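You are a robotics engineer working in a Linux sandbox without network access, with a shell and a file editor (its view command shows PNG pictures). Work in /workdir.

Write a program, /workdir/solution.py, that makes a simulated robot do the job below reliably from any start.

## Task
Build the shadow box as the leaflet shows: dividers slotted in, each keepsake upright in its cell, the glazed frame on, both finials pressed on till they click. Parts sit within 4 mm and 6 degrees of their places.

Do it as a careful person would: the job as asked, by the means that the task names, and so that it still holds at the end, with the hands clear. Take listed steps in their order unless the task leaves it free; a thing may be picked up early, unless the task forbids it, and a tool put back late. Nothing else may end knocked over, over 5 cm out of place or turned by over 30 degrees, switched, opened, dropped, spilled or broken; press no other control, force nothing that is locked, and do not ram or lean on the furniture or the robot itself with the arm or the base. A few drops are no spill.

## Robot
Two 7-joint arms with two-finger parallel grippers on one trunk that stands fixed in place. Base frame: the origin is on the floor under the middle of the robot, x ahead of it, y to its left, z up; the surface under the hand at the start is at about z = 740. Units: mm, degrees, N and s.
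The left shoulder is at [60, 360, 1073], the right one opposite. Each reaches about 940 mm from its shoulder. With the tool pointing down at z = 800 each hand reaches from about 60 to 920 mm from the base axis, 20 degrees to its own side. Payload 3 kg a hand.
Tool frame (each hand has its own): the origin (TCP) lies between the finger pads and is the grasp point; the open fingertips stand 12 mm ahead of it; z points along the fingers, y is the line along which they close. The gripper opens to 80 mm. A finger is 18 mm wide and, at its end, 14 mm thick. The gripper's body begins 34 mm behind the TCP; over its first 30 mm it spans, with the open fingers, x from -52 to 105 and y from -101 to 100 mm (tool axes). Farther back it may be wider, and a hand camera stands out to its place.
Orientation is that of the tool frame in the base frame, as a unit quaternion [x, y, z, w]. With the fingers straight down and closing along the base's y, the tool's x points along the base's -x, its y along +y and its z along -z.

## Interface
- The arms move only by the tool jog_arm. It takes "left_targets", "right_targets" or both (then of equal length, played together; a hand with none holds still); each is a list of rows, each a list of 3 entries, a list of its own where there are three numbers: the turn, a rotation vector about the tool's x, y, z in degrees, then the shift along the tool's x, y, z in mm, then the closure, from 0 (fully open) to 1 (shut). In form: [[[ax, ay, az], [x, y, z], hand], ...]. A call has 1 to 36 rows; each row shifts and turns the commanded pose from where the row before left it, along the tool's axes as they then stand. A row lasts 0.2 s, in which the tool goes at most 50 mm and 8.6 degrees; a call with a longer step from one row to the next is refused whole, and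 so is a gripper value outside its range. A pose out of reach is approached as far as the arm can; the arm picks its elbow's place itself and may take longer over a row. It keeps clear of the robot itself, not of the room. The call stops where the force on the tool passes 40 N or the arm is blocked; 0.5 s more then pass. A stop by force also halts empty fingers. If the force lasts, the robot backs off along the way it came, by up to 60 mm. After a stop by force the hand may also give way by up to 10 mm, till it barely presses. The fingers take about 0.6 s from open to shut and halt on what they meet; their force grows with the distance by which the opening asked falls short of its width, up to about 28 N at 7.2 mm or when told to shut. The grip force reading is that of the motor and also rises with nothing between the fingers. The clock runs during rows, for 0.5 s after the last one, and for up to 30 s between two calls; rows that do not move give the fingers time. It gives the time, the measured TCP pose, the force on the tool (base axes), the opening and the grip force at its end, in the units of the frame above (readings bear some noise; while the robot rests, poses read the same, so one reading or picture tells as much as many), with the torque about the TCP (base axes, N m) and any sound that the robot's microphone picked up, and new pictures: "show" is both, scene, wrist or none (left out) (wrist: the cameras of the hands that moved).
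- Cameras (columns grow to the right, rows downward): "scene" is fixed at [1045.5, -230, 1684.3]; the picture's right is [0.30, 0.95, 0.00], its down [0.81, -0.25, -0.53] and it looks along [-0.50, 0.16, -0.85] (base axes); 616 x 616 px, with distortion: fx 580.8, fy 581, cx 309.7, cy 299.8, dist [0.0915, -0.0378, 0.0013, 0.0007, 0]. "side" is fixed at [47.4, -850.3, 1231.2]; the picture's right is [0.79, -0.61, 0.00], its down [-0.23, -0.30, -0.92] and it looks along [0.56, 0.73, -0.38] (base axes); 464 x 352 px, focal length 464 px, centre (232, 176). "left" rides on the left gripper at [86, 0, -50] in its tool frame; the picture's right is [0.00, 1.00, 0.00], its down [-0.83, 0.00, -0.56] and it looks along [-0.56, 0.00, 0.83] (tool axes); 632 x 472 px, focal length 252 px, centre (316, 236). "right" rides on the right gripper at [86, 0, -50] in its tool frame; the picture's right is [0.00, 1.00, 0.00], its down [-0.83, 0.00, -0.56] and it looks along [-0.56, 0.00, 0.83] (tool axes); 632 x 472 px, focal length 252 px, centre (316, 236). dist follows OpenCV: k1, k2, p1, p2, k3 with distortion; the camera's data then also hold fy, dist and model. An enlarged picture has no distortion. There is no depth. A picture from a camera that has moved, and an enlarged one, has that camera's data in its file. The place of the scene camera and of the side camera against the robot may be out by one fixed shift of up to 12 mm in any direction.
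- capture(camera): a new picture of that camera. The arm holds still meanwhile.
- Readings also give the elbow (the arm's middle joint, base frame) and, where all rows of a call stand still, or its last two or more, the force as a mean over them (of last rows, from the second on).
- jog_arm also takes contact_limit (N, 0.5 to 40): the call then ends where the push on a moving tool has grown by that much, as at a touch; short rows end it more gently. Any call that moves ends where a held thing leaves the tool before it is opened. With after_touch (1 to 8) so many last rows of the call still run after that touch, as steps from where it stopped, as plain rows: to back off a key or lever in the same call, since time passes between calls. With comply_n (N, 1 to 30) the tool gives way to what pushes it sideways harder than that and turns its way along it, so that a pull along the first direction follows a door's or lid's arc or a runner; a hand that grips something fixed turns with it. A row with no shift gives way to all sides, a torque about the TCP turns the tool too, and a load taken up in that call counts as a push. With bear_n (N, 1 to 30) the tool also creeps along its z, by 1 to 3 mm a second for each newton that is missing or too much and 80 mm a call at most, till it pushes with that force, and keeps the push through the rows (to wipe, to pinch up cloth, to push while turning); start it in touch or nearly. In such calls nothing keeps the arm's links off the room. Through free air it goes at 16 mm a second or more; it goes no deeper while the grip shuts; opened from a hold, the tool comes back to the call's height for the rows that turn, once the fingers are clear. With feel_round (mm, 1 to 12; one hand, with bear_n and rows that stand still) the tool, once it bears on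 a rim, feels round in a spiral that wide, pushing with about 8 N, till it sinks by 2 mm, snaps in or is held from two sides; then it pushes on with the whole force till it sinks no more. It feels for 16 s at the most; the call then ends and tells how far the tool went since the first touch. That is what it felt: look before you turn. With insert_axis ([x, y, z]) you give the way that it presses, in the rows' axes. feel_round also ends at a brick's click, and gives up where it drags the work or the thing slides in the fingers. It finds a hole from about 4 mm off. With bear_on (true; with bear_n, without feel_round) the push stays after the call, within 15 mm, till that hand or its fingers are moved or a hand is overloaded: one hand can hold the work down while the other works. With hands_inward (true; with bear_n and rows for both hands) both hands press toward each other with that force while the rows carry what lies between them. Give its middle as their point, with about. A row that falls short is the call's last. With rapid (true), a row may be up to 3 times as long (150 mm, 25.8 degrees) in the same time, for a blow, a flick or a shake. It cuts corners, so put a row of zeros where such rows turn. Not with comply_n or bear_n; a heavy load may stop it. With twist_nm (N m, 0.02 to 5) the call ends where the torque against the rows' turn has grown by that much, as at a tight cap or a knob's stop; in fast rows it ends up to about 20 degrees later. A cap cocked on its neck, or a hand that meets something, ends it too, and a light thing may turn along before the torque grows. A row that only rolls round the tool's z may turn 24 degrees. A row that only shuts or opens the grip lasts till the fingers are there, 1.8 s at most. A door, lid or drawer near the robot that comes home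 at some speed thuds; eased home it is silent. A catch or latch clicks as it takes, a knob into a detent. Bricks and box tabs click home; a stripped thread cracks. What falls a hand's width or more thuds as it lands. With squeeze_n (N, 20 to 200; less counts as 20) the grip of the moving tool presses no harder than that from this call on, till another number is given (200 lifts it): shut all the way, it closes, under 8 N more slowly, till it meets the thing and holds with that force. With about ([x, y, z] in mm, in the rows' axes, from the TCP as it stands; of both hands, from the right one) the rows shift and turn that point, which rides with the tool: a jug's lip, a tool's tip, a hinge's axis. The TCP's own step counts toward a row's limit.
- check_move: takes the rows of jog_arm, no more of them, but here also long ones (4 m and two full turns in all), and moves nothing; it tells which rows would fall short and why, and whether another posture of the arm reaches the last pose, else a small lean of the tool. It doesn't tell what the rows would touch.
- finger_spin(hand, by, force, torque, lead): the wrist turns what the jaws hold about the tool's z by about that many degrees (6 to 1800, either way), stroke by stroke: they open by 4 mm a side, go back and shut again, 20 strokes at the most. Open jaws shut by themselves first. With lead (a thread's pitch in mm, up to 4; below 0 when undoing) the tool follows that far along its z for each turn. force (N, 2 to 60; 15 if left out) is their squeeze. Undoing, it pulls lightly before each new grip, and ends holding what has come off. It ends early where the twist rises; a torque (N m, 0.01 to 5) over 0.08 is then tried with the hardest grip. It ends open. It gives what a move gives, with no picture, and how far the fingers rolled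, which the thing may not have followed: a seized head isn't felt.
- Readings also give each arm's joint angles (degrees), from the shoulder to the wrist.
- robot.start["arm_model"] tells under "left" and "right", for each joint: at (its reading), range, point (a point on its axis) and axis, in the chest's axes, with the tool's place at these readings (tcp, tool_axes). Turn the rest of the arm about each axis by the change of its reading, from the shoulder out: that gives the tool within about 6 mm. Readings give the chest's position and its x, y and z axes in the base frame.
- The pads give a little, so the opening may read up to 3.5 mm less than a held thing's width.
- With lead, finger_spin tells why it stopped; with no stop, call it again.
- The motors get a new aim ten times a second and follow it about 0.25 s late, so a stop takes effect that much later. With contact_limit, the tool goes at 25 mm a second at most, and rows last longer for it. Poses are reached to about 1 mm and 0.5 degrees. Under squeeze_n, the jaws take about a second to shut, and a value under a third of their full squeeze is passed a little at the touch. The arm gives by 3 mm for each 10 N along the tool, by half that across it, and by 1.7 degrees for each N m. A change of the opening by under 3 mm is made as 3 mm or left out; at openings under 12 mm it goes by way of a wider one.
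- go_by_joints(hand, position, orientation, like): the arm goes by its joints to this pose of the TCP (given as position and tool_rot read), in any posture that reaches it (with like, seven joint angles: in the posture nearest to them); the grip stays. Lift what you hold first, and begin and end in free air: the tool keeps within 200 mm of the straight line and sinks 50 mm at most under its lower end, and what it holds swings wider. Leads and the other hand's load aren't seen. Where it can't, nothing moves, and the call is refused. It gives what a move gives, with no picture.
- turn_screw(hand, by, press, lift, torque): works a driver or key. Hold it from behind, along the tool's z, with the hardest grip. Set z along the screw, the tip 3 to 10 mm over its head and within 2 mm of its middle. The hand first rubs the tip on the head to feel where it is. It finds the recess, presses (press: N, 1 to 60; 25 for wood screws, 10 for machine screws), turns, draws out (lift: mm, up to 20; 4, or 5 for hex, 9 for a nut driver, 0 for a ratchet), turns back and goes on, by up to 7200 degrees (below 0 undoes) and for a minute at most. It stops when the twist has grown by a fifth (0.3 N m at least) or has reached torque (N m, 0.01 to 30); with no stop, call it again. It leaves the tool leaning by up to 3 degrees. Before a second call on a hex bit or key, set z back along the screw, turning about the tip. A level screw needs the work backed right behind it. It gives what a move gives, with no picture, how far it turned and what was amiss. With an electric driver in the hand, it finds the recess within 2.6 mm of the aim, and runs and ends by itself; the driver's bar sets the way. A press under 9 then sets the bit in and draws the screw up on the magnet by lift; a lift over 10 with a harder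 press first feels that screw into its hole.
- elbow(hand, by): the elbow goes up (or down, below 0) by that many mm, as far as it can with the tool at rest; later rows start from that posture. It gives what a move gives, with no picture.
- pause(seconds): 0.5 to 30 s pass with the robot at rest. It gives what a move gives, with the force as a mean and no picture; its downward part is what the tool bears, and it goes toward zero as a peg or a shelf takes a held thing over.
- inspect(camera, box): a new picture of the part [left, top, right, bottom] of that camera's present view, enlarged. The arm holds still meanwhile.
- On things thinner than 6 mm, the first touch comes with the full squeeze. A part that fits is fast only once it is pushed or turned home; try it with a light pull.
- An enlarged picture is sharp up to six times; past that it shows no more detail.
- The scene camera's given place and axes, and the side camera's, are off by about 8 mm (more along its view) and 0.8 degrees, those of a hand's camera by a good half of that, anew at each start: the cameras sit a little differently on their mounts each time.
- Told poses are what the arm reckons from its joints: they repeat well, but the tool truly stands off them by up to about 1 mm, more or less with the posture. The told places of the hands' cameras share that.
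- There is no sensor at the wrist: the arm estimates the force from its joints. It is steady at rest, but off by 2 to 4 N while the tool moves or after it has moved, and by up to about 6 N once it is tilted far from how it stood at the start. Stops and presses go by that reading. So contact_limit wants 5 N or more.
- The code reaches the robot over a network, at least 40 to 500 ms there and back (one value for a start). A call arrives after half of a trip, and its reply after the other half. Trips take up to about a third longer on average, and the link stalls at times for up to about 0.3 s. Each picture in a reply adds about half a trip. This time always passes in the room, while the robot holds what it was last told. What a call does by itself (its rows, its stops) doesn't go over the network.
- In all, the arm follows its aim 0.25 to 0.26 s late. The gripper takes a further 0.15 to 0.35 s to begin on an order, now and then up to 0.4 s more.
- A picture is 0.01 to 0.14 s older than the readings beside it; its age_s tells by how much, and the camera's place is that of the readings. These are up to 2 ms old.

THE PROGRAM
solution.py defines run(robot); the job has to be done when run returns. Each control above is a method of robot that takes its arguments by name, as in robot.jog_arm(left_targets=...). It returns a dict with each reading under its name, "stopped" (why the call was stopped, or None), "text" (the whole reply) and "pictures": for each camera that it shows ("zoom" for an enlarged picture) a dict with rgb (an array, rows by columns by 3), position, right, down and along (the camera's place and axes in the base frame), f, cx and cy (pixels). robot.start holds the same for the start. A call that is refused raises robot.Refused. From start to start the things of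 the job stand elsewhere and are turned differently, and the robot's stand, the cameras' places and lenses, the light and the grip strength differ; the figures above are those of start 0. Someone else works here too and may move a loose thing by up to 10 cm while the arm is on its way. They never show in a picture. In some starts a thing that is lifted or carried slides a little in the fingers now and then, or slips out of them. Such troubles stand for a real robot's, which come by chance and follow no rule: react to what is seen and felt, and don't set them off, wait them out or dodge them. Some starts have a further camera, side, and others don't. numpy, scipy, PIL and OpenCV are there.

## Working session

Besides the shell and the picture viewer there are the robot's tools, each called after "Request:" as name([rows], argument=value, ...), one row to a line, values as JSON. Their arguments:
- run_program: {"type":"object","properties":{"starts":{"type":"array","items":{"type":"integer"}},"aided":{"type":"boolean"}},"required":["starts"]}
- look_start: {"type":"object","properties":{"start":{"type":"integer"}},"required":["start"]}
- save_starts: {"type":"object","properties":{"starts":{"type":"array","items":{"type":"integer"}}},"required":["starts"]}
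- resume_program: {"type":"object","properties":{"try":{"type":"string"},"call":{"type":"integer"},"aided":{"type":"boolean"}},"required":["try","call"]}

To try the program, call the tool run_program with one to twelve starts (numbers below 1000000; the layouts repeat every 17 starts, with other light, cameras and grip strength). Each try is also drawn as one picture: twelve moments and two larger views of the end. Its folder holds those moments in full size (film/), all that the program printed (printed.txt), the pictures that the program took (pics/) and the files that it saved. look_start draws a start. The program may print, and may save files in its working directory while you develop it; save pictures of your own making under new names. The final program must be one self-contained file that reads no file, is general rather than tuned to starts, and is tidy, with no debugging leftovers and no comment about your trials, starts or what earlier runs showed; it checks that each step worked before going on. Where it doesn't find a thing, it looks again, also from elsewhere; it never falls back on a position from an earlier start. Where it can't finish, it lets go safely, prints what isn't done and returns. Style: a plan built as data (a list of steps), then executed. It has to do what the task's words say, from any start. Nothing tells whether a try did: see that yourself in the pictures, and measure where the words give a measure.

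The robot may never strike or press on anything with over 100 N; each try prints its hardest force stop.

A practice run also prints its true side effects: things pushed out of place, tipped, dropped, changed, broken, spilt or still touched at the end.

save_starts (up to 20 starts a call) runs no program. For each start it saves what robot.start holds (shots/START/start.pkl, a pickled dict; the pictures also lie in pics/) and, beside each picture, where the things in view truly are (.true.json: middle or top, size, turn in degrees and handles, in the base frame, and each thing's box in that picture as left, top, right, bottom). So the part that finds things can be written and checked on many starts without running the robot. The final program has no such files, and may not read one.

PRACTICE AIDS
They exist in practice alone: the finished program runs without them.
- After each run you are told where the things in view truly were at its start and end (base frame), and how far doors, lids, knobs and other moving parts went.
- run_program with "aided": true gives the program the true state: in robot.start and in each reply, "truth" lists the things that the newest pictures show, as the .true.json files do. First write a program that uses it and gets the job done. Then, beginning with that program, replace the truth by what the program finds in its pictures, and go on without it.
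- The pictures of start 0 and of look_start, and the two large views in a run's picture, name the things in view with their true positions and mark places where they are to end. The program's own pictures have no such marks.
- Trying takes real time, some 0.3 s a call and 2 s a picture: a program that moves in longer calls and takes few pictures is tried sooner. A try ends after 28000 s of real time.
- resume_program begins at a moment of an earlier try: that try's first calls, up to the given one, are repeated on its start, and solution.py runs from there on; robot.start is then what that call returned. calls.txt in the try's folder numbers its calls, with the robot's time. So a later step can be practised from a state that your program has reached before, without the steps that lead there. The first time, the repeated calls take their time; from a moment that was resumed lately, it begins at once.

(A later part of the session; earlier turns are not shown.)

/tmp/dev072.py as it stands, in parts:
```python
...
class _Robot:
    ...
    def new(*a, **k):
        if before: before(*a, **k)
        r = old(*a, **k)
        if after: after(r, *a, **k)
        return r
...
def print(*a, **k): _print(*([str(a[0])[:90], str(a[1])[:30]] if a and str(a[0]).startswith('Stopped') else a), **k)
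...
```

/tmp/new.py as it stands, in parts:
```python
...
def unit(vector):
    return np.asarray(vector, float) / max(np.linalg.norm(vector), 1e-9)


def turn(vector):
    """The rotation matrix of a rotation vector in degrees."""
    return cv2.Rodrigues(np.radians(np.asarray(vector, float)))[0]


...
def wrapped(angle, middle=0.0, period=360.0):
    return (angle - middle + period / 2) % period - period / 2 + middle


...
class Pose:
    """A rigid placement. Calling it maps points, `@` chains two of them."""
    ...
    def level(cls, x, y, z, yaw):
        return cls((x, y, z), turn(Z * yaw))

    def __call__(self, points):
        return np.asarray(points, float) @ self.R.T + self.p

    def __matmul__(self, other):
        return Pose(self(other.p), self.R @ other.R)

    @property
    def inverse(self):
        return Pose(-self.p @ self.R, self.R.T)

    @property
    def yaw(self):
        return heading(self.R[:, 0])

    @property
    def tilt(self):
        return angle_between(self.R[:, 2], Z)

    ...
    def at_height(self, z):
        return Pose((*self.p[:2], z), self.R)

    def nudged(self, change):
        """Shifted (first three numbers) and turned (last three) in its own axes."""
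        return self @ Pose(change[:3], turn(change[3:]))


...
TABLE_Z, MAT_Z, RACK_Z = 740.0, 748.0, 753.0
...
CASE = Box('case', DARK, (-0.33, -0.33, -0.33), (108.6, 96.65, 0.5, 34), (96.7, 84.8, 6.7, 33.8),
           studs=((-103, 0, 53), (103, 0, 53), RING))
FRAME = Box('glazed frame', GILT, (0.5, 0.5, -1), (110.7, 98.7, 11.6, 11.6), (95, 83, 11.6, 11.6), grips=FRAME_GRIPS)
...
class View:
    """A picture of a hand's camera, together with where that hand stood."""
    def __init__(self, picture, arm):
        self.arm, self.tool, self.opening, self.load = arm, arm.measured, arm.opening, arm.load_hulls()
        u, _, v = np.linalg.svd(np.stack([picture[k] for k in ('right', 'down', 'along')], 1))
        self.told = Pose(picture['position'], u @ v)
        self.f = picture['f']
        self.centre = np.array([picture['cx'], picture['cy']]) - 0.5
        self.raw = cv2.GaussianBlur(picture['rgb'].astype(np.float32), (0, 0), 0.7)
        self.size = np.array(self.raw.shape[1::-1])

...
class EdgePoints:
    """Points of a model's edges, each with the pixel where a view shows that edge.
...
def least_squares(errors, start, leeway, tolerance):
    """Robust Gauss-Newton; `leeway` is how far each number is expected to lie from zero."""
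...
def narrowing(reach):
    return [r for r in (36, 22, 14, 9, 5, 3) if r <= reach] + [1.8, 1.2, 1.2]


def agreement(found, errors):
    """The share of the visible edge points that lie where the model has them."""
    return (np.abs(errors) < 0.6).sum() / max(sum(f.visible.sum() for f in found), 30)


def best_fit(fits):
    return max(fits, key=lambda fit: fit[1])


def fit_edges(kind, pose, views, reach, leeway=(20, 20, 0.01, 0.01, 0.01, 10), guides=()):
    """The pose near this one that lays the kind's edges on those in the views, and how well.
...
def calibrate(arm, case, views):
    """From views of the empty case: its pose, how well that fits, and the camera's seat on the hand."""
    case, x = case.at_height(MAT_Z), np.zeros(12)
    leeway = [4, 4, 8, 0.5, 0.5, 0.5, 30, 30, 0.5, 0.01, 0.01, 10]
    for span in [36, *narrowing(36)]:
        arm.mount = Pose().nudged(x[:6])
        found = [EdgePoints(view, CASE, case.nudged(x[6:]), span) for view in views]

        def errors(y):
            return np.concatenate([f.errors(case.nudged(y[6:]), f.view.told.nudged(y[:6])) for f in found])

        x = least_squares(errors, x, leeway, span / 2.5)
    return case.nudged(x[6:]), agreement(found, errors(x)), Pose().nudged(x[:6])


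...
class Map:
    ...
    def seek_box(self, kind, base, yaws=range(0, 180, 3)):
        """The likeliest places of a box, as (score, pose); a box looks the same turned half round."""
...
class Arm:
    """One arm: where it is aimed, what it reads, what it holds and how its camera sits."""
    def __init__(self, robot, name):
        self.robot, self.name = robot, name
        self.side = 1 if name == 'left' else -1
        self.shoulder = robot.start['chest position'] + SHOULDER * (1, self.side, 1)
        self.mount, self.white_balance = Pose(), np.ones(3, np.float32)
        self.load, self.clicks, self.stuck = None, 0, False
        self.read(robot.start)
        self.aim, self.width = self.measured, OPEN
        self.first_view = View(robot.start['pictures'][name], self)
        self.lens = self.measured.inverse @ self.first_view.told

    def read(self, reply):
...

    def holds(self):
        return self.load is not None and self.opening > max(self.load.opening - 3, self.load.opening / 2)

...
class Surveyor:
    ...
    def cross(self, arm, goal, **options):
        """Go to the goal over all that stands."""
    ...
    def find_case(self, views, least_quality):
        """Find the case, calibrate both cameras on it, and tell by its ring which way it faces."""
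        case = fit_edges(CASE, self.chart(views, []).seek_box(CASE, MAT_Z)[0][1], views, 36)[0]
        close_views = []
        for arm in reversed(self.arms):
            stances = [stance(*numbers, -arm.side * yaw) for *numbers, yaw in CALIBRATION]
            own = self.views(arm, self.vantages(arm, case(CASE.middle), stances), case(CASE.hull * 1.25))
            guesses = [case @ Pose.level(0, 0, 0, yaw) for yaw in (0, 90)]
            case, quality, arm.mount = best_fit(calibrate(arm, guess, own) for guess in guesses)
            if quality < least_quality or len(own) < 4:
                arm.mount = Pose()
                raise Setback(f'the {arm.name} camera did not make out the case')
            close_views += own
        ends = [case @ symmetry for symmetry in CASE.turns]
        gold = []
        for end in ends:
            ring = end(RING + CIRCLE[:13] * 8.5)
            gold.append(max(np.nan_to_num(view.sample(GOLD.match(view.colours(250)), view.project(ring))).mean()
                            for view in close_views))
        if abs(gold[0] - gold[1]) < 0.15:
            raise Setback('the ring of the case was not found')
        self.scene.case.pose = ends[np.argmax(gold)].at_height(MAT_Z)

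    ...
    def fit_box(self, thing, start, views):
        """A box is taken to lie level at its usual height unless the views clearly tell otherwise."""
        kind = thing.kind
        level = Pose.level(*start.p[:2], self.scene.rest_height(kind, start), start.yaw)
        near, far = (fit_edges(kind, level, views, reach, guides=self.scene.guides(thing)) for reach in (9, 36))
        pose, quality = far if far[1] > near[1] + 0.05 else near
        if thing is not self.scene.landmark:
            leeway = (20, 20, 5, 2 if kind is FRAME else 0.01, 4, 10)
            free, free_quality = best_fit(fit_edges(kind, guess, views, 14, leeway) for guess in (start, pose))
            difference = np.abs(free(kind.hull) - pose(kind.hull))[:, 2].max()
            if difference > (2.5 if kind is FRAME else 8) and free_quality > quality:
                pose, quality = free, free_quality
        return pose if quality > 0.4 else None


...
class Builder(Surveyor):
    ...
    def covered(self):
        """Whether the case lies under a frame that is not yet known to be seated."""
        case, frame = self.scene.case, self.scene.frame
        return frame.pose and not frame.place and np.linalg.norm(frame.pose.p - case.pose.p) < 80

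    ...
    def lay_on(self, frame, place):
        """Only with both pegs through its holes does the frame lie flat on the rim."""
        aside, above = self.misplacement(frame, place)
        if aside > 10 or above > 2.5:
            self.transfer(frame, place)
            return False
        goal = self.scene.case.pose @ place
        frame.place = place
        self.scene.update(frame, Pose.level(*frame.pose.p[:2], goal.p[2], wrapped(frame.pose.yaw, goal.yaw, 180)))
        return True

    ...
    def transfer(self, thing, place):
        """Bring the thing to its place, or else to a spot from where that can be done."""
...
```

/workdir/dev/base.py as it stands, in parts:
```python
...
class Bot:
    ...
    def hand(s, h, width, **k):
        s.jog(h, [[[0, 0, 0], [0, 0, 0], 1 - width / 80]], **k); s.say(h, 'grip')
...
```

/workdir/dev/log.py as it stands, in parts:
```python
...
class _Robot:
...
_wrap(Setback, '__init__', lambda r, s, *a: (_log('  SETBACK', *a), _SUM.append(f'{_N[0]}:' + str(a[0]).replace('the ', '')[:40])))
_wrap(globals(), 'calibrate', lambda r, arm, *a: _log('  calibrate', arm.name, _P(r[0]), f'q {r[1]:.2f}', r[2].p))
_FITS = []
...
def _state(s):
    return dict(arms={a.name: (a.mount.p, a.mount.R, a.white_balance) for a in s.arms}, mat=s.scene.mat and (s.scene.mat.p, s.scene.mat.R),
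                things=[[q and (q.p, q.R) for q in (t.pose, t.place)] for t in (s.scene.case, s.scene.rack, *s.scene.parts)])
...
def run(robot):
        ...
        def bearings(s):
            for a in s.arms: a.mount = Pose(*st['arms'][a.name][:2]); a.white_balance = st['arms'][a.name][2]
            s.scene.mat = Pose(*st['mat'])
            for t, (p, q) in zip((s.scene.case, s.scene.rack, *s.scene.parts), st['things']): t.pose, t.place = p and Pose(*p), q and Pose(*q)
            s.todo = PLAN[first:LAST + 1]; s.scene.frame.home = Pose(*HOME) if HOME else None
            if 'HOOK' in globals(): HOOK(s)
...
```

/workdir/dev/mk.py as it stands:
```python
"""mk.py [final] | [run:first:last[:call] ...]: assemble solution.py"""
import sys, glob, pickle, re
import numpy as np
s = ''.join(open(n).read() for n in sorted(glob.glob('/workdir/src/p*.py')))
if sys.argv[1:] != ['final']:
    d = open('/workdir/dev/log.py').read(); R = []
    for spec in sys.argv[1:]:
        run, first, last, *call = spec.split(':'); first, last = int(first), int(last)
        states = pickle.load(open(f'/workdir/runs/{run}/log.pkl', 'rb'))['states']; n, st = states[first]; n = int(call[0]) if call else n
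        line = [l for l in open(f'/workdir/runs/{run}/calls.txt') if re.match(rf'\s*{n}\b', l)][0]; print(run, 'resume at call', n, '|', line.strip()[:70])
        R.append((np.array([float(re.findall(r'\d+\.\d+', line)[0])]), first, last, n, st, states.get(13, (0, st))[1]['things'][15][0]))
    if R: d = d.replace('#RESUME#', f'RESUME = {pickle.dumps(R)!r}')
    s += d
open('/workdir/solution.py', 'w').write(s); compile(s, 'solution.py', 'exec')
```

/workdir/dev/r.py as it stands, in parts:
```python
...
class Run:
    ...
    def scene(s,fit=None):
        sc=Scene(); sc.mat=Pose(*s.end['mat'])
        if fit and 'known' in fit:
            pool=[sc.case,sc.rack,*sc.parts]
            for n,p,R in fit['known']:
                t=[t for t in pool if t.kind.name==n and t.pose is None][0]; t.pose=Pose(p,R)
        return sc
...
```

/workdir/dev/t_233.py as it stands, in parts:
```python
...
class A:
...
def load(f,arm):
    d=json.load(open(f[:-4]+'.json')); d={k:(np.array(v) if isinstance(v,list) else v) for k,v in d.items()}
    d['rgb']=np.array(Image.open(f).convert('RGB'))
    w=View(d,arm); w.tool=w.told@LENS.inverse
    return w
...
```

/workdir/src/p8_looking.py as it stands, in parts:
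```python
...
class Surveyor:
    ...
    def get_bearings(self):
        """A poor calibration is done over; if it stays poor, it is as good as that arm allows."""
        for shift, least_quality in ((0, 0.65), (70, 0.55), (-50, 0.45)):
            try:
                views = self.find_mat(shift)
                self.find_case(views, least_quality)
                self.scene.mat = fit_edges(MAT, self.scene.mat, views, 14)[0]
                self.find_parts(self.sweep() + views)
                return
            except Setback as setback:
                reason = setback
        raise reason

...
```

```bash
cd /workdir; cat > dev/t_joint2.py <<'E'
import sys, glob, pickle, os
RUNS=sys.argv[1:]
sys.argv=[sys.argv[0],'x','/tmp/new.py']
sys.path.insert(0,'/workdir/dev')
from t_233 import *
from multiprocessing import Pool
np.set_printoptions(suppress=True,precision=2,linewidth=220)
st=pickle.load(open('shots/233/start.pkl','rb')); CH=np.array(st['chest position'])
def axes(M,q):
    T=Pose(CH); out=[]
    for at,ax,pt,qi in zip(M['at'],M['axis'],M['point'],q):
        ax=np.array(ax); pt=np.array(pt)
        out.append((T.R@ax,T(pt)))
        R=turn(unit(ax)*(qi-at)); T=T@Pose(pt-R@pt,R)
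    return out,T(M['tcp'])
def corr(v,d,full):
    w=sum(a*di for (a,p),di in zip(v.ax,d)); R=turn(w)
    t=sum(np.cross(p,a)*np.radians(di) for (a,p),di in zip(v.ax,d)) if full else v.tool.p-R@v.tool.p
    return Pose(t,R)
def one(job):
    RUN,HAND=job; cv2.setNumThreads(1)
    D=pickle.load(open(f'runs/{RUN}/log.pkl','rb')); M=st['arm_model'][HAND]
    arm=A(HAND); arm.white_balance=D['end']['arms'][HAND][2]
    def view(rec):
        p=dict(rec['pic']); p['rgb']=cv2.imdecode(p['png'],1)
        arm.measured=Pose(*rec['tool']); arm.opening=rec['opening']
        v=View(p,arm); v.n=rec['n']; v.truth=rec['truth']
        v.q=[j for j in D['joints'] if j[0]<=rec['n']][-1][2+(HAND=='right')][3]; v.ax,tcp=axes(M,v.q); v.told0=v.told
        return v
    def cal(case,views,prior,full):
        x=np.zeros(19); leeway=[4,4,8,.5,.5,.5,30,30,.5,.01,.01,10]+[prior]*7
        for span in [14,9,5,3,1.8,1.2,1.2]:
            arm.mount=Pose().nudged(x[:6])
            for v in views: v.told=corr(v,x[12:],full)@v.told0
            found=[EdgePoints(v,CASE,case.nudged(x[6:12]),span) for v in views]
            def errors(y): return np.concatenate([f.errors(case.nudged(y[6:12]),(corr(f.view,y[12:],full)@f.view.told0).nudged(y[:6])) for f in found])
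            x=least_squares(errors,x,leeway,span/2.5)
        arm.mount=Pose().nudged(x[:6])
        return case.nudged(x[6:12]),agreement(found,errors(x)),x
    recs={r['n']:r for r in D['views'] if r['hand']==HAND and r['n']>0}
    own=[view(r) for r in [r for r in recs.values() if r['pic']['f']>260][:5]]
    home=Pose(*D['states'][0][1]['things'][0][0])
    tests=[]; seen=set()
    for f in D['fits']:
        if f['kind'] in ('glazed frame','case') and len(f['views'])==2 and all(n in recs for n in f['views']) and tuple(f['views']) not in seen:
            seen.add(tuple(f['views'])); tests.append(f)
    tests=[f for f in tests if f['kind']!='case'][:4]+[f for f in tests if f['kind']=='case'][::3][:4]
    tests=[(f,[view(recs[n]) for n in f['views']]) for f in tests]
    lines=[]; res=[]
    for prior,full in ((1e-4,0),(0.2,0),(0.5,0),(0.2,1),(0.5,1)):
        case,q,x=cal(home,own,prior,full); qs=[]; es=[]
        for f,vs in tests:
            kind=CASE if f['kind']=='case' else FRAME
            for v in vs: v.told=corr(v,x[12:],full)@v.told0
            p,qq=fit_edges(kind,Pose(*f['end']),vs,3); qs.append(qq)
            t=[t for t in (vs[0].truth or []) if f['kind'].split()[-1] in t['name']]
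            if t and t[0]['tilt']<2:
                c=np.array(t[0]['centre'][:2]); es.append(min(np.linalg.norm(p((0,s*9.5*(kind is CASE),0))[:2]-c) for s in (1,-1)))
        res.append((q,np.mean(qs) if qs else np.nan,np.mean(es) if es else np.nan))
        lines.append(f'{q:.2f}/{res[-1][1]:.2f}/{res[-1][2]:.1f} |{np.abs(x[12:]).max():.2f}')
    print(RUN,HAND[0],len(tests),'   '.join(lines),flush=True)
    return res
if __name__=='__main__':
    print('cal quality / held-out quality / mean error |largest zero:  none, rot 0.2, rot 0.5, full 0.2, full 0.5')
    with Pool(2) as p: r=np.array(p.map(one,[(run,h) for run in RUNS for h in ('right','left')],1))
    print(np.nanmean(r,0))
E
ls runs/*/log.pkl | wc -l
time OMP_NUM_THREADS=1 OPENBLAS_NUM_THREADS=1 timeout 570 python dev/t_joint2.py 072_start233 049_start203 $(cd runs; ls -d 065* 062*)
```

```text
127
cal quality / held-out quality / mean error |largest zero:  none, rot 0.2, rot 0.5, full 0.2, full 0.5
072_start233 l 4 0.93/0.46/1.3 |0.00   0.93/0.49/1.1 |0.05   0.93/0.56/0.9 |0.09   0.93/0.49/0.8 |0.04   0.93/0.56/0.9 |0.11
072_start233 r 5 0.58/0.47/3.0 |0.00   0.67/0.78/1.4 |0.18   0.72/0.77/0.9 |0.49   0.79/0.61/2.1 |0.32   0.86/0.76/1.0 |0.63
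049_start203 l 6 0.69/0.54/nan |0.00   0.70/0.54/nan |0.05   0.80/0.76/nan |0.47   0.83/0.62/nan |0.30   0.72/0.39/nan |0.20
049_start203 r 7 0.88/0.73/nan |0.00   0.90/0.72/nan |0.04   0.91/0.76/nan |0.16   0.91/0.72/nan |0.10   0.91/0.78/nan |0.14
062_start205 r 6 0.89/0.87/nan |0.00   0.91/0.85/nan |0.03   0.91/0.76/nan |0.05   0.90/0.84/nan |0.03   0.91/0.82/nan |0.06
062_start205 l 4 0.87/0.77/nan |0.00   0.88/0.80/nan |0.03   0.88/0.78/nan |0.14   0.88/0.79/nan |0.03   0.88/0.79/nan |0.07
062_start206 r 7 0.86/0.85/nan |0.00   0.87/0.86/nan |0.06   0.87/0.89/nan |0.16   0.87/0.81/nan |0.05   0.87/0.81/nan |0.08
062_start206 l 4 0.86/0.73/nan |0.00   0.87/0.75/nan |0.07   0.88/0.73/nan |0.28   0.87/0.78/nan |0.10   0.87/0.69/nan |0.19
062_start207 l 4 0.90/0.78/nan |0.00   0.91/0.70/nan |0.08   0.91/0.66/nan |0.14   0.91/0.73/nan |0.06   0.91/0.73/nan |0.11
062_start207 r 7 0.90/0.77/nan |0.00   0.91/0.84/nan |0.04   0.90/0.88/nan |0.11   0.90/0.82/nan |0.05   0.90/0.80/nan |0.08
062_start210 r 5 0.93/0.61/nan |0.00   0.93/0.66/nan |0.06   0.94/0.75/nan |0.13   0.94/0.65/nan |0.04   0.94/0.70/nan |0.12
062_start210 l 4 0.93/0.80/nan |0.00   0.92/0.75/nan |0.04   0.93/0.68/nan |0.16   0.92/0.76/nan |0.04   0.93/0.74/nan |0.08
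062_start211 l 4 0.88/0.87/nan |0.00   0.89/0.85/nan |0.09   0.89/0.79/nan |0.14   0.89/0.85/nan |0.06   0.89/0.82/nan |0.08
062_start211 r 8 0.92/0.80/nan |0.00   0.92/0.80/nan |0.03   0.92/0.77/nan |0.08   0.92/0.80/nan |0.03   0.92/0.81/nan |0.07
062_start212 l 4 0.92/0.60/nan |0.00   0.91/0.61/nan |0.08   0.91/0.64/nan |0.20   0.91/0.64/nan |0.05   0.91/0.62/nan |0.08
062_start212 r 8 0.88/0.68/nan |0.00   0.89/0.72/nan |0.10   0.92/0.75/nan |0.27   0.91/0.82/nan |0.08   0.92/0.86/nan |0.15
062_start213 l 4 0.88/0.65/nan |0.00   0.88/0.66/nan |0.09   0.90/0.77/nan |0.26   0.89/0.65/nan |0.05   0.90/0.67/nan |0.11
062_start213 r 5 0.92/0.89/nan |0.00   0.93/0.89/nan |0.07   0.93/0.88/nan |0.16   0.93/0.90/nan |0.06   0.94/0.87/nan |0.10
062_start214 l 4 0.89/0.72/nan |0.00   0.89/0.65/nan |0.05   0.89/0.59/nan |0.17   0.89/0.65/nan |0.06   0.89/0.63/nan |0.15
062_start214 r 5 0.84/0.62/nan |0.00   0.93/0.76/nan |0.13   0.95/0.88/nan |0.26   0.94/0.85/nan |0.11   0.95/0.88/nan |0.25
062_start215 l 4 0.92/0.72/nan |0.00   0.93/0.79/nan |0.08   0.93/0.83/nan |0.13   0.93/0.78/nan |0.08   0.94/0.76/nan |0.16
062_start215 r 7 0.89/0.66/nan |0.00   0.91/0.76/nan |0.09   0.91/0.84/nan |0.16   0.91/0.73/nan |0.09   0.91/0.70/nan |0.14
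062_start216 r 5 0.90/0.86/nan |0.00   0.91/0.88/nan |0.06   0.92/0.87/nan |0.11   0.91/0.88/nan |0.04   0.91/0.89/nan |0.07
062_start216 l 4 0.88/0.76/nan |0.00   0.88/0.72/nan |0.05   0.88/0.72/nan |0.13   0.88/0.72/nan |0.04   0.88/0.76/nan |0.11
065_start219 l 4 0.82/0.69/1.1 |0.00   0.83/0.69/0.8 |0.06   0.86/0.67/0.7 |0.17   0.83/0.71/0.6 |0.07   0.84/0.70/0.9 |0.18
065_start219 r 8 0.91/0.61/1.7 |0.00   0.91/0.65/1.3 |0.08   0.91/0.67/1.1 |0.20   0.91/0.64/1.3 |0.10   0.92/0.62/1.5 |0.14
065_start223 r 8 0.91/0.65/0.5 |0.00   0.91/0.66/0.6 |0.04   0.90/0.69/0.6 |0.08   0.90/0.65/1.0 |0.04   0.91/0.66/1.0 |0.07
065_start223 l 8 0.88/0.40/0.7 |0.00   0.88/0.39/0.8 |0.03   0.89/0.43/0.6 |0.16   0.88/0.40/0.8 |0.03   0.88/0.39/0.9 |0.13
065_start226 l 4 0.90/0.82/0.8 |0.00   0.92/0.85/0.6 |0.06   0.92/0.85/0.5 |0.16   0.93/0.79/0.4 |0.05   0.93/0.82/0.7 |0.10
065_start226 r 7 0.92/0.84/0.9 |0.00   0.93/0.90/0.6 |0.05   0.93/0.90/0.6 |0.10   0.92/0.89/0.5 |0.04   0.93/0.88/0.5 |0.05
065_start228 l 4 0.89/0.81/0.8 |0.00   0.90/0.83/0.7 |0.04   0.90/0.77/0.6 |0.15   0.90/0.84/0.7 |0.04   0.91/0.83/0.8 |0.10
065_start228 r 8 0.90/0.84/0.9 |0.00   0.93/0.89/0.6 |0.06   0.93/0.84/0.5 |0.17   0.92/0.87/0.9 |0.06   0.93/0.88/0.8 |0.12multiprocessing.pool.RemoteTraceback: 
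"""
Traceback (most recent call last):
  File "/workdir/dev/t_joint2.py", line 22, in one
    D=pickle.load(open(f'runs/{RUN}/log.pkl','rb')); M=st['arm_model'][HAND]
                  ~~~~^^^^^^^^^^^^^^^^^^^^^^^^^^^^
FileNotFoundError: [Errno 2] No such file or directory: 'runs/062_start208/log.pkl'
"""

The above exception was the direct cause of the following exception:

Traceback (most recent call last):
  File "/workdir/dev/t_joint2.py", line 65, in <module>
    with Pool(2) as p: r=np.array(p.map(one,[(run,h) for run in RUNS for h in ('right','left')],1))
                                  ~~~~~^^^^^^^^^^^^^^^^^^^^^^^^^^^^^^^^^^^^^^^^^^^^^^^^^^^^^^^^^^^
FileNotFoundError: [Errno 2] No such file or directory: 'runs/062_start208/log.pkl'

real	1m30.705s
user	2m39.415s
sys	0m4.033s
```

```bash
cd /workdir; python - <<'E'
def edit(p,*pairs):
    s=open(p).read()
    for old,new in pairs:
        assert s.count(old)==1,(p,old)
        s=s.replace(old,new)
    open(p,'w').write(s)
edit('src/p3_vision.py',
("""        self.told = Pose(picture['position'], u @ v)
""","""        self.told, self.joint_axes = Pose(picture['position'], u @ v), arm.joint_axes()
"""),
("""    @property
    def camera(self):
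        return self.told @ self.arm.mount
""","""    def corrected(self, mount, zeros):
        \"\"\"The camera's pose if it sits so on the hand, and errors of the joints' zeros skew the hand so.\"\"\"
        skew = turn(zeros @ self.joint_axes)
        return Pose(self.tool.p - skew @ self.tool.p, skew) @ self.told @ mount

    @property
    def camera(self):
        return self.corrected(self.arm.mount, self.arm.zeros)
"""),
("""    \"\"\"From views of the empty case: its pose, how well that fits, and the camera's seat on the hand.\"\"\"
    case, x = case.at_height(MAT_Z), np.zeros(12)
    leeway = [4, 4, 8, 0.5, 0.5, 0.5, 30, 30, 0.5, 0.01, 0.01, 10]
    for span in [36, *narrowing(36)]:
        arm.mount = Pose().nudged(x[:6])
        found = [EdgePoints(view, CASE, case.nudged(x[6:]), span) for view in views]

        def errors(y):
            return np.concatenate([f.errors(case.nudged(y[6:]), f.view.told.nudged(y[:6])) for f in found])

        x = least_squares(errors, x, leeway, span / 2.5)
    return case.nudged(x[6:]), agreement(found, errors(x)), Pose().nudged(x[:6])
""","""    \"\"\"From views of the empty case: its pose, how well that fits, the camera's mount and the joints' zeros.\"\"\"
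    def unpack(numbers):
        return case.at_height(MAT_Z).nudged(numbers[:6]), Pose().nudged(numbers[6:12]), numbers[12:]

    def errors(numbers):
        pose, mount, zeros = unpack(numbers)
        return np.concatenate([f.errors(pose, f.view.corrected(mount, zeros)) for f in found])

    x = np.zeros(19)
    for span in [36, *narrowing(36)]:
        guess, arm.mount, arm.zeros = unpack(x)
        found = [EdgePoints(view, CASE, guess, span) for view in views]
        leeway = [30, 30, 0.5, 0.01, 0.01, 10] + [4, 4, 8, 0.5, 0.5, 0.5] + [0.5 if span < 20 else 0.01] * 7
        x = least_squares(errors, x, leeway, span / 2.5)
    pose, mount, zeros = unpack(x)
    return pose, agreement(found, errors(x)), mount, zeros
"""))
edit('src/p6_arm.py',
("""        self.mount, self.white_balance = Pose(), np.ones(3, np.float32)
""","""        self.model = robot.start['arm_model'][name]
        self.mount, self.zeros, self.white_balance = Pose(), np.zeros(7), np.ones(3, np.float32)
"""),
("""    def holds(self):
""","""    def joint_axes(self):
        \"\"\"The directions of the joints' axes as they now stand.\"\"\"
        axes, R = [], np.eye(3)
        for axis, first, angle in zip(self.model['axis'], self.model['at'], self.joints):
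            axes.append(R @ axis)
            R = R @ turn(unit(axis) * (angle - first))
        return np.array(axes)

    def holds(self):
"""))
edit('src/p8_looking.py',
("case, quality, arm.mount = best_fit(","case, quality, arm.mount, arm.zeros = best_fit("),
("                arm.mount = Pose()\n","                arm.mount, arm.zeros = Pose(), np.zeros(7)\n"),
("""            difference = np.abs(free(kind.hull) - pose(kind.hull))[:, 2].max()
            if difference > (2.5 if kind is FRAME else 8) and free_quality > quality:
""","""            rise = (free(kind.hull) - pose(kind.hull))[:, 2]
            lowest, highest = (-5, 2.5) if kind is FRAME else (-8, 8)
            if (rise.min() < lowest or rise.max() > highest) and free_quality > quality:
"""))
edit('src/p9_build.py',
("""        if aside > 10 or above > 2.5:
            self.transfer(frame, place)
            return False
""","""        if aside > 10 or above > 2.5:
            if self.covered() and frame.home:     # it may have shifted the case, which it now hides
                place = self.scene.case.pose.inverse @ frame.home
            self.transfer(frame, place)
            return False
"""))
edit('dev/log.py',
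("a.white_balance) for a in s.arms}","a.white_balance, a.zeros) for a in s.arms}"),
("a.white_balance = st['arms'][a.name][2]\n","a.white_balance = st['arms'][a.name][2]; a.zeros = (*st['arms'][a.name], np.zeros(7))[3]\n"),
("f'q {r[1]:.2f}', r[2].p))","f'q {r[1]:.2f}', r[2].p, r[3].round(2).tolist()))"))
E
python dev/mk.py final; cp solution.py /tmp/new.py; cp final_063.py solution.py
cat > dev/t_joint3.py <<'E'
import sys, glob, pickle, os
RUNS=sys.argv[1:]
sys.argv=[sys.argv[0],'x','/tmp/new.py']
sys.path.insert(0,'/workdir/dev')
from t_233 import *
from multiprocessing import Pool
np.set_printoptions(suppress=True,precision=1,linewidth=220)
st=pickle.load(open('shots/233/start.pkl','rb'))
A.joint_axes=Arm.joint_axes
def one(RUN):
    cv2.setNumThreads(1)
    if not os.path.exists(f'runs/{RUN}/log.pkl'): return
    D=pickle.load(open(f'runs/{RUN}/log.pkl','rb'))
    if 'joints' not in D: return
    arms={h:A(h) for h in ('left','right')}
    for h,a in arms.items(): a.model=st['arm_model'][h]; a.zeros=np.zeros(7)
    def view(rec):
        arm=arms[rec['hand']]
        p=dict(rec['pic']); p['rgb']=cv2.imdecode(p['png'],1)
        arm.measured=Pose(*rec['tool']); arm.opening=rec['opening']
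        arm.joints=[j for j in D['joints'] if j[0]<=rec['n']][-1][2+(arm.name=='right')][3]
        return View(p,arm)
    recs=[r for r in D['views'] if r['n']>0]
    if '233' in RUN: recs=recs[9:]
    views=[view(r) for r in recs[:4]]
    score,mat,chart=bearings(views,list(arms.values()))
    case=fit_edges(CASE,chart.seek_box(CASE,MAT_Z)[0][1],views,36)[0]; out=[]
    for h,rs in (('right',recs[4:9]),('left',recs[9:14])):
        if any(r['hand']!=h for r in rs): return
        own=[view(r) for r in rs]
        fits=[calibrate(arms[h],case@Pose.level(0,0,0,y),own) for y in (0,90)]
        case,q,m,z=best_fit(fits)
        out.append((case,q,min(f[1] for f in fits),np.abs(z).max()))
    print(RUN,*[f'q {o[1]:.2f} wrong {o[2]:.2f} zero {o[3]:.2f} |' for o in out],'R-L',(out[0][0].p-out[1][0].p)[:2],round(wrapped(out[0][0].yaw-out[1][0].yaw,0,180),2),flush=True)
    return [o[1] for o in out]+[o[2] for o in out]+[np.linalg.norm((out[0][0].p-out[1][0].p)[:2])]
if __name__=='__main__':
    with Pool(2) as p: r=np.array([x for x in p.map(one,RUNS,1) if x])
    print(len(r),r.min(0).round(2).tolist(),r.mean(0).round(2).tolist(),r.max(0).round(2).tolist())
E
time OMP_NUM_THREADS=1 OPENBLAS_NUM_THREADS=1 timeout 570 python dev/t_joint3.py 072_start233 $(cd runs; ls -d 065* 062* 049* 043* 042*)
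```

```text
042_start170 q 0.95 wrong 0.35 zero 0.12 | q 0.93 wrong 0.29 zero 0.13 | R-L [-0.9 -0.2] 0.04
072_start233 q 0.70 wrong 0.23 zero 0.40 | q 0.93 wrong 0.34 zero 0.09 | R-L [-0.8 -1. ] 0.35
042_start172 q 0.95 wrong 0.27 zero 0.09 | q 0.90 wrong 0.32 zero 0.15 | R-L [-0.6  0.4] 0.57
042_start171 q 0.91 wrong 0.21 zero 0.26 | q 0.86 wrong 0.46 zero 0.17 | R-L [-0.9 -0. ] 0.9
042_start173 q 0.87 wrong 0.29 zero 0.15 | q 0.92 wrong 0.36 zero 0.16 | R-L [0.1 0.3] -0.04
042_start177 q 0.91 wrong 0.34 zero 0.23 | q 0.90 wrong 0.27 zero 0.17 | R-L [-0.5  0.5] -0.5
042_start178 q 0.92 wrong 0.37 zero 0.18 | q 0.90 wrong 0.40 zero 0.22 | R-L [ 0.8 -0.1] 0.42
042_start180 q 0.94 wrong 0.38 zero 0.37 | q 0.90 wrong 0.40 zero 0.13 | R-L [-0.7 -0.6] -0.16
043_start181 q 0.95 wrong 0.24 zero 0.18 | q 0.89 wrong 0.39 zero 0.13 | R-L [ 0.1 -0.1] 0.25
043_start182 q 0.94 wrong 0.26 zero 0.09 | q 0.89 wrong 0.35 zero 0.16 | R-L [-0.9 -0.2] 0.14
043_start183 q 0.89 wrong 0.25 zero 0.14 | q 0.88 wrong 0.25 zero 0.11 | R-L [-0.5 -0.4] 0.24
043_start184 q 0.91 wrong 0.30 zero 0.03 | q 0.91 wrong 0.23 zero 0.09 | R-L [-0.6 -0.6] 0.28
043_start185 q 0.93 wrong 0.23 zero 0.08 | q 0.87 wrong 0.27 zero 0.08 | R-L [-0.4  1.9] -0.16
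043_start186 q 0.92 wrong 0.43 zero 0.24 | q 0.90 wrong 0.28 zero 0.20 | R-L [ 1.  -1.9] -0.42
043_start187 q 0.91 wrong 0.36 zero 0.18 | q 0.83 wrong 0.22 zero 0.17 | R-L [0.  0.4] 0.34
043_start189 q 0.93 wrong 0.31 zero 0.23 | q 0.88 wrong 0.49 zero 0.08 | R-L [-0.8  0.4] 0.31
043_start188 q 0.93 wrong 0.28 zero 0.10 | q 0.87 wrong 0.34 zero 0.16 | R-L [-0.4  0.8] 0.1
043_start190 q 0.89 wrong 0.24 zero 0.10 | q 0.91 wrong 0.35 zero 0.21 | R-L [0.4 0.5] 0.33
043_start191 q 0.91 wrong 0.35 zero 0.18 | q 0.93 wrong 0.26 zero 0.16 | R-L [-0.4 -0.3] -0.11
043_start192 q 0.88 wrong 0.30 zero 0.14 | q 0.93 wrong 0.32 zero 0.16 | R-L [-0.1 -0.8] 0.18
049_start193 q 0.95 wrong 0.27 zero 0.27 | q 0.91 wrong 0.32 zero 0.11 | R-L [ 0.1 -0.9] -0.06
049_start194 q 0.93 wrong 0.26 zero 0.12 | q 0.91 wrong 0.51 zero 0.05 | R-L [-1.   0.2] -0.4
049_start195 q 0.95 wrong 0.30 zero 0.17 | q 0.91 wrong 0.27 zero 0.27 | R-L [0.3 0.3] 0.23
049_start196 q 0.93 wrong 0.30 zero 0.07 | q 0.89 wrong 0.40 zero 0.29 | R-L [ 1.3 -0.4] 0.28
049_start197 q 0.93 wrong 0.30 zero 0.19 | q 0.90 wrong 0.27 zero 0.13 | R-L [-0.1 -0.9] -0.36
049_start198 q 0.90 wrong 0.27 zero 0.23 | q 0.94 wrong 0.41 zero 0.13 | R-L [ 0.4 -0.2] -0.39
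049_start199 q 0.92 wrong 0.32 zero 0.12 | q 0.90 wrong 0.34 zero 0.10 | R-L [-0.  -0.3] -0.32
049_start200 q 0.93 wrong 0.22 zero 0.14 | q 0.87 wrong 0.27 zero 0.13 | R-L [-0.   0.4] -0.04
049_start201 q 0.91 wrong 0.34 zero 0.13 | q 0.87 wrong 0.24 zero 0.12 | R-L [-0.7 -0. ] -0.02
049_start202 q 0.93 wrong 0.24 zero 0.13 | q 0.88 wrong 0.32 zero 0.15 | R-L [ 0.1 -0. ] -0.33
049_start203 q 0.91 wrong 0.34 zero 0.16 | q 0.81 wrong 0.33 zero 0.48 | R-L [ 0.1 -0.6] 0.2
049_start204 q 0.88 wrong 0.32 zero 0.12 | q 0.88 wrong 0.38 zero 0.16 | R-L [ 0.1 -0.6] 0.03
062_start205 q 0.91 wrong 0.31 zero 0.05 | q 0.88 wrong 0.26 zero 0.13 | R-L [0.8 0. ] 0.53
062_start206 q 0.87 wrong 0.25 zero 0.15 | q 0.88 wrong 0.31 zero 0.28 | R-L [0.4 0.1] 0.23
062_start207 q 0.90 wrong 0.25 zero 0.11 | q 0.91 wrong 0.27 zero 0.14 | R-L [-0.  -0.8] 0.42
062_start211 q 0.92 wrong 0.31 zero 0.08 | q 0.89 wrong 0.40 zero 0.14 | R-L [ 0.3 -0. ] 0.52
062_start210 q 0.94 wrong 0.23 zero 0.13 | q 0.92 wrong 0.33 zero 0.16 | R-L [0.2 0.4] 0.61
062_start212 q 0.91 wrong 0.27 zero 0.27 | q 0.91 wrong 0.27 zero 0.20 | R-L [ 0.3 -0.3] -0.04
062_start214 q 0.95 wrong 0.27 zero 0.26 | q 0.89 wrong 0.38 zero 0.17 | R-L [-1.1 -0.3] 0.21
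062_start215 q 0.91 wrong 0.33 zero 0.16 | q 0.93 wrong 0.38 zero 0.13 | R-L [-0.8  0.2] 0.11
062_start216 q 0.92 wrong 0.28 zero 0.11 | q 0.88 wrong 0.49 zero 0.13 | R-L [-0.1 -0.3] -0.33
065_start219 q 0.91 wrong 0.34 zero 0.21 | q 0.86 wrong 0.28 zero 0.17 | R-L [-0.8  0.6] 0.65
065_start223 q 0.90 wrong 0.28 zero 0.08 | q 0.89 wrong 0.50 zero 0.16 | R-L [-0.2 -0.5] 0.13
065_start226 q 0.93 wrong 0.29 zero 0.10 | q 0.93 wrong 0.36 zero 0.16 | R-L [-0.2  0.2] -0.15
065_start228 q 0.93 wrong 0.27 zero 0.17 | q 0.90 wrong 0.28 zero 0.15 | R-L [-0.2  0.1] 0.38
45 [0.7, 0.81, 0.21, 0.22, 0.07] [0.91, 0.89, 0.29, 0.34, 0.73] [0.95, 0.94, 0.43, 0.51, 2.12]
real	1m51.969s
user	3m20.884s
sys	0m4.272s
```

```bash
cd /workdir; sed -i 's/((0, 0.65), (70, 0.55), (-50, 0.45))/((0, 0.65), (70, 0.6), (-50, 0.5))/' src/p8_looking.py; python dev/mk.py
```

```text
(no output)
```

Request:
run_program(starts=[233,203], aided=true)

```text
start 233: the program ran to its end; ended at 4021 s after 2288 calls; force stops 0; side effects: none; picture: runs/073_start233/film.png
truly, at the start (base frame, mm): shadow box case middle [499.0, 0.0, 774.0], turned -90.0 degrees; long teal divider middle [494.0, 270.0, 766.0], turned -90.0 degrees; short yellow divider middle [562.0, 270.0, 766.0], turned -90.0 degrees; long teal divider middle [528.0, 270.0, 766.0], turned -90.0 degrees; short yellow divider middle [596.0, 270.0, 766.0], turned -90.0 degrees; red cotton reel middle [287.0, 45.0, 760.0], turned -84.0 degrees; white watch face middle [310.0, 122.0, 753.0], turned -96.0 degrees; tiny green ink bottle middle [507.0, 431.0, 756.0], turned 13.0 degrees; orange toadstool middle [373.0, 396.0, 761.0], turned 35.0 degrees; pink cast rose middle [308.0, -95.0, 757.0], turned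 -170.0 degrees; blue thimble middle [318.0, 263.0, 759.0], turned 176.0 degrees; gold cog middle [357.0, 314.0, 754.0], turned -165.0 degrees; purple china knob middle [411.0, 183.0, 759.0], turned -5.0 degrees; small brown nest middle [569.0, 403.0, 760.0], turned 20.0 degrees; glazed gold frame middle [510.0, -275.0, 754.0], turned -90.0 degrees; black finial middle [355.0, 0.0, 756.0], turned 108.0 degrees
truly, at the end (base frame, mm): shadow box case middle [509.0, 1.0, 774.0], turned -94.0 degrees; long teal divider middle [470.0, 4.0, 767.0], turned -94.0 degrees; short yellow divider middle [501.0, 35.0, 767.0], turned -4.0 degrees; long teal divider middle [528.0, 1.0, 767.0], turned -94.0 degrees; short yellow divider middle [497.0, -31.0, 767.0], turned -4.0 degrees; red cotton reel middle [438.0, -60.0, 766.0], turned -88.0 degrees; white watch face middle [442.0, 5.0, 759.0], turned -100.0 degrees; tiny green ink bottle middle [447.0, 71.0, 766.0], turned 83.0 degrees; orange toadstool middle [496.0, -64.0, 767.0], turned 73.0 degrees; pink cast rose middle [498.0, 0.0, 763.0], turned -139.0 degrees; blue thimble middle [513.0, 66.0, 765.0], turned 161.0 degrees; gold cog middle [357.0, 314.0, 754.0], turned -165.0 degrees; purple china knob middle [411.0, 183.0, 759.0], turned -5.0 degrees; small brown nest middle [562.0, 63.0, 766.0], turned 18.0 degrees; glazed gold frame middle [510.0, -275.0, 754.0], turned -90.0 degrees; black finial middle [355.0, 0.0, 756.0], turned 108.0 degrees
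Stopped: the right hand fell short. Not done: stand in the nest at (66, -58)
4631s cpu 391s n 2288 FINAL ; 189:long divider would not go down; 253:long divider would not go down; 318:long divider would not go down; 380:long divider would not go down; 444:long divider would not go down; 508:long divider would not go down; 572:long divider would not go down; 974:slide; 1023:fingers met something on their way to ro; 1052:fingers

start 203: the program ran to its end; ended at 1769 s after 932 calls; force stops 0; side effects: none; picture: runs/073_start203/film.png
truly, at the start (base frame, mm): shadow box case middle [750.0, 50.0, 774.0], turned -90.0 degrees; long teal divider middle [744.0, 320.0, 766.0], turned -90.0 degrees; short yellow divider middle [812.0, 320.0, 766.0], turned -90.0 degrees; long teal divider middle [778.0, 320.0, 766.0], turned -90.0 degrees; short yellow divider middle [846.0, 320.0, 766.0], turned -90.0 degrees; red cotton reel middle [543.0, 72.0, 760.0], turned 98.0 degrees; white watch face middle [600.0, 76.0, 753.0], turned -29.0 degrees; tiny green ink bottle middle [524.0, 158.0, 756.0], turned 84.0 degrees; orange toadstool middle [649.0, 528.0, 753.0], turned 1.0 degrees; pink cast rose middle [589.0, -260.0, 757.0], turned -127.0 degrees; blue thimble middle [693.0, 483.0, 751.0], turned -147.0 degrees; gold cog middle [530.0, 285.0, 752.0], turned 103.0 degrees; purple china knob middle [619.0, 275.0, 759.0], turned -149.0 degrees; small brown nest middle [633.0, 355.0, 760.0], turned 93.0 degrees; glazed gold frame middle [760.0, -225.0, 754.0], turned -90.0 degrees; black finial middle [587.0, -23.0, 756.0], turned -44.0 degrees
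truly, at the end (base frame, mm): shadow box case middle [748.0, 50.0, 774.0], turned -89.0 degrees; long teal divider middle [710.0, 50.0, 767.0], turned -90.0 degrees; short yellow divider middle [738.0, 17.0, 767.0], turned 1.0 degrees; long teal divider middle [768.0, 51.0, 767.0], turned -90.0 degrees; short yellow divider middle [739.0, 84.0, 767.0], turned 1.0 degrees; red cotton reel middle [795.0, 117.0, 766.0], turned 100.0 degrees; white watch face middle [796.0, 51.0, 759.0], turned -28.0 degrees; tiny green ink bottle middle [797.0, -15.0, 766.0], turned 82.0 degrees; orange toadstool middle [736.0, 116.0, 767.0], turned 70.0 degrees; pink cast rose middle [738.0, 49.0, 763.0], turned -166.0 degrees; blue thimble middle [738.0, -15.0, 765.0], turned -91.0 degrees; gold cog middle [680.0, 115.0, 760.0], turned 106.0 degrees; purple china knob middle [680.0, 49.0, 765.0], turned 176.0 degrees; small brown nest middle [680.0, -16.0, 766.0], turned 95.0 degrees; glazed gold frame middle [738.0, 51.0, 788.0], turned -89.0 degrees; black finial middle [740.0, -53.0, 803.0], turned -43.0 degrees
1690s cpu 149s n 932 FINAL ; 518:aside toadstool; 521:relay; 524:toadstool has been moved; 550:aside toadstool; 553:relay
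```

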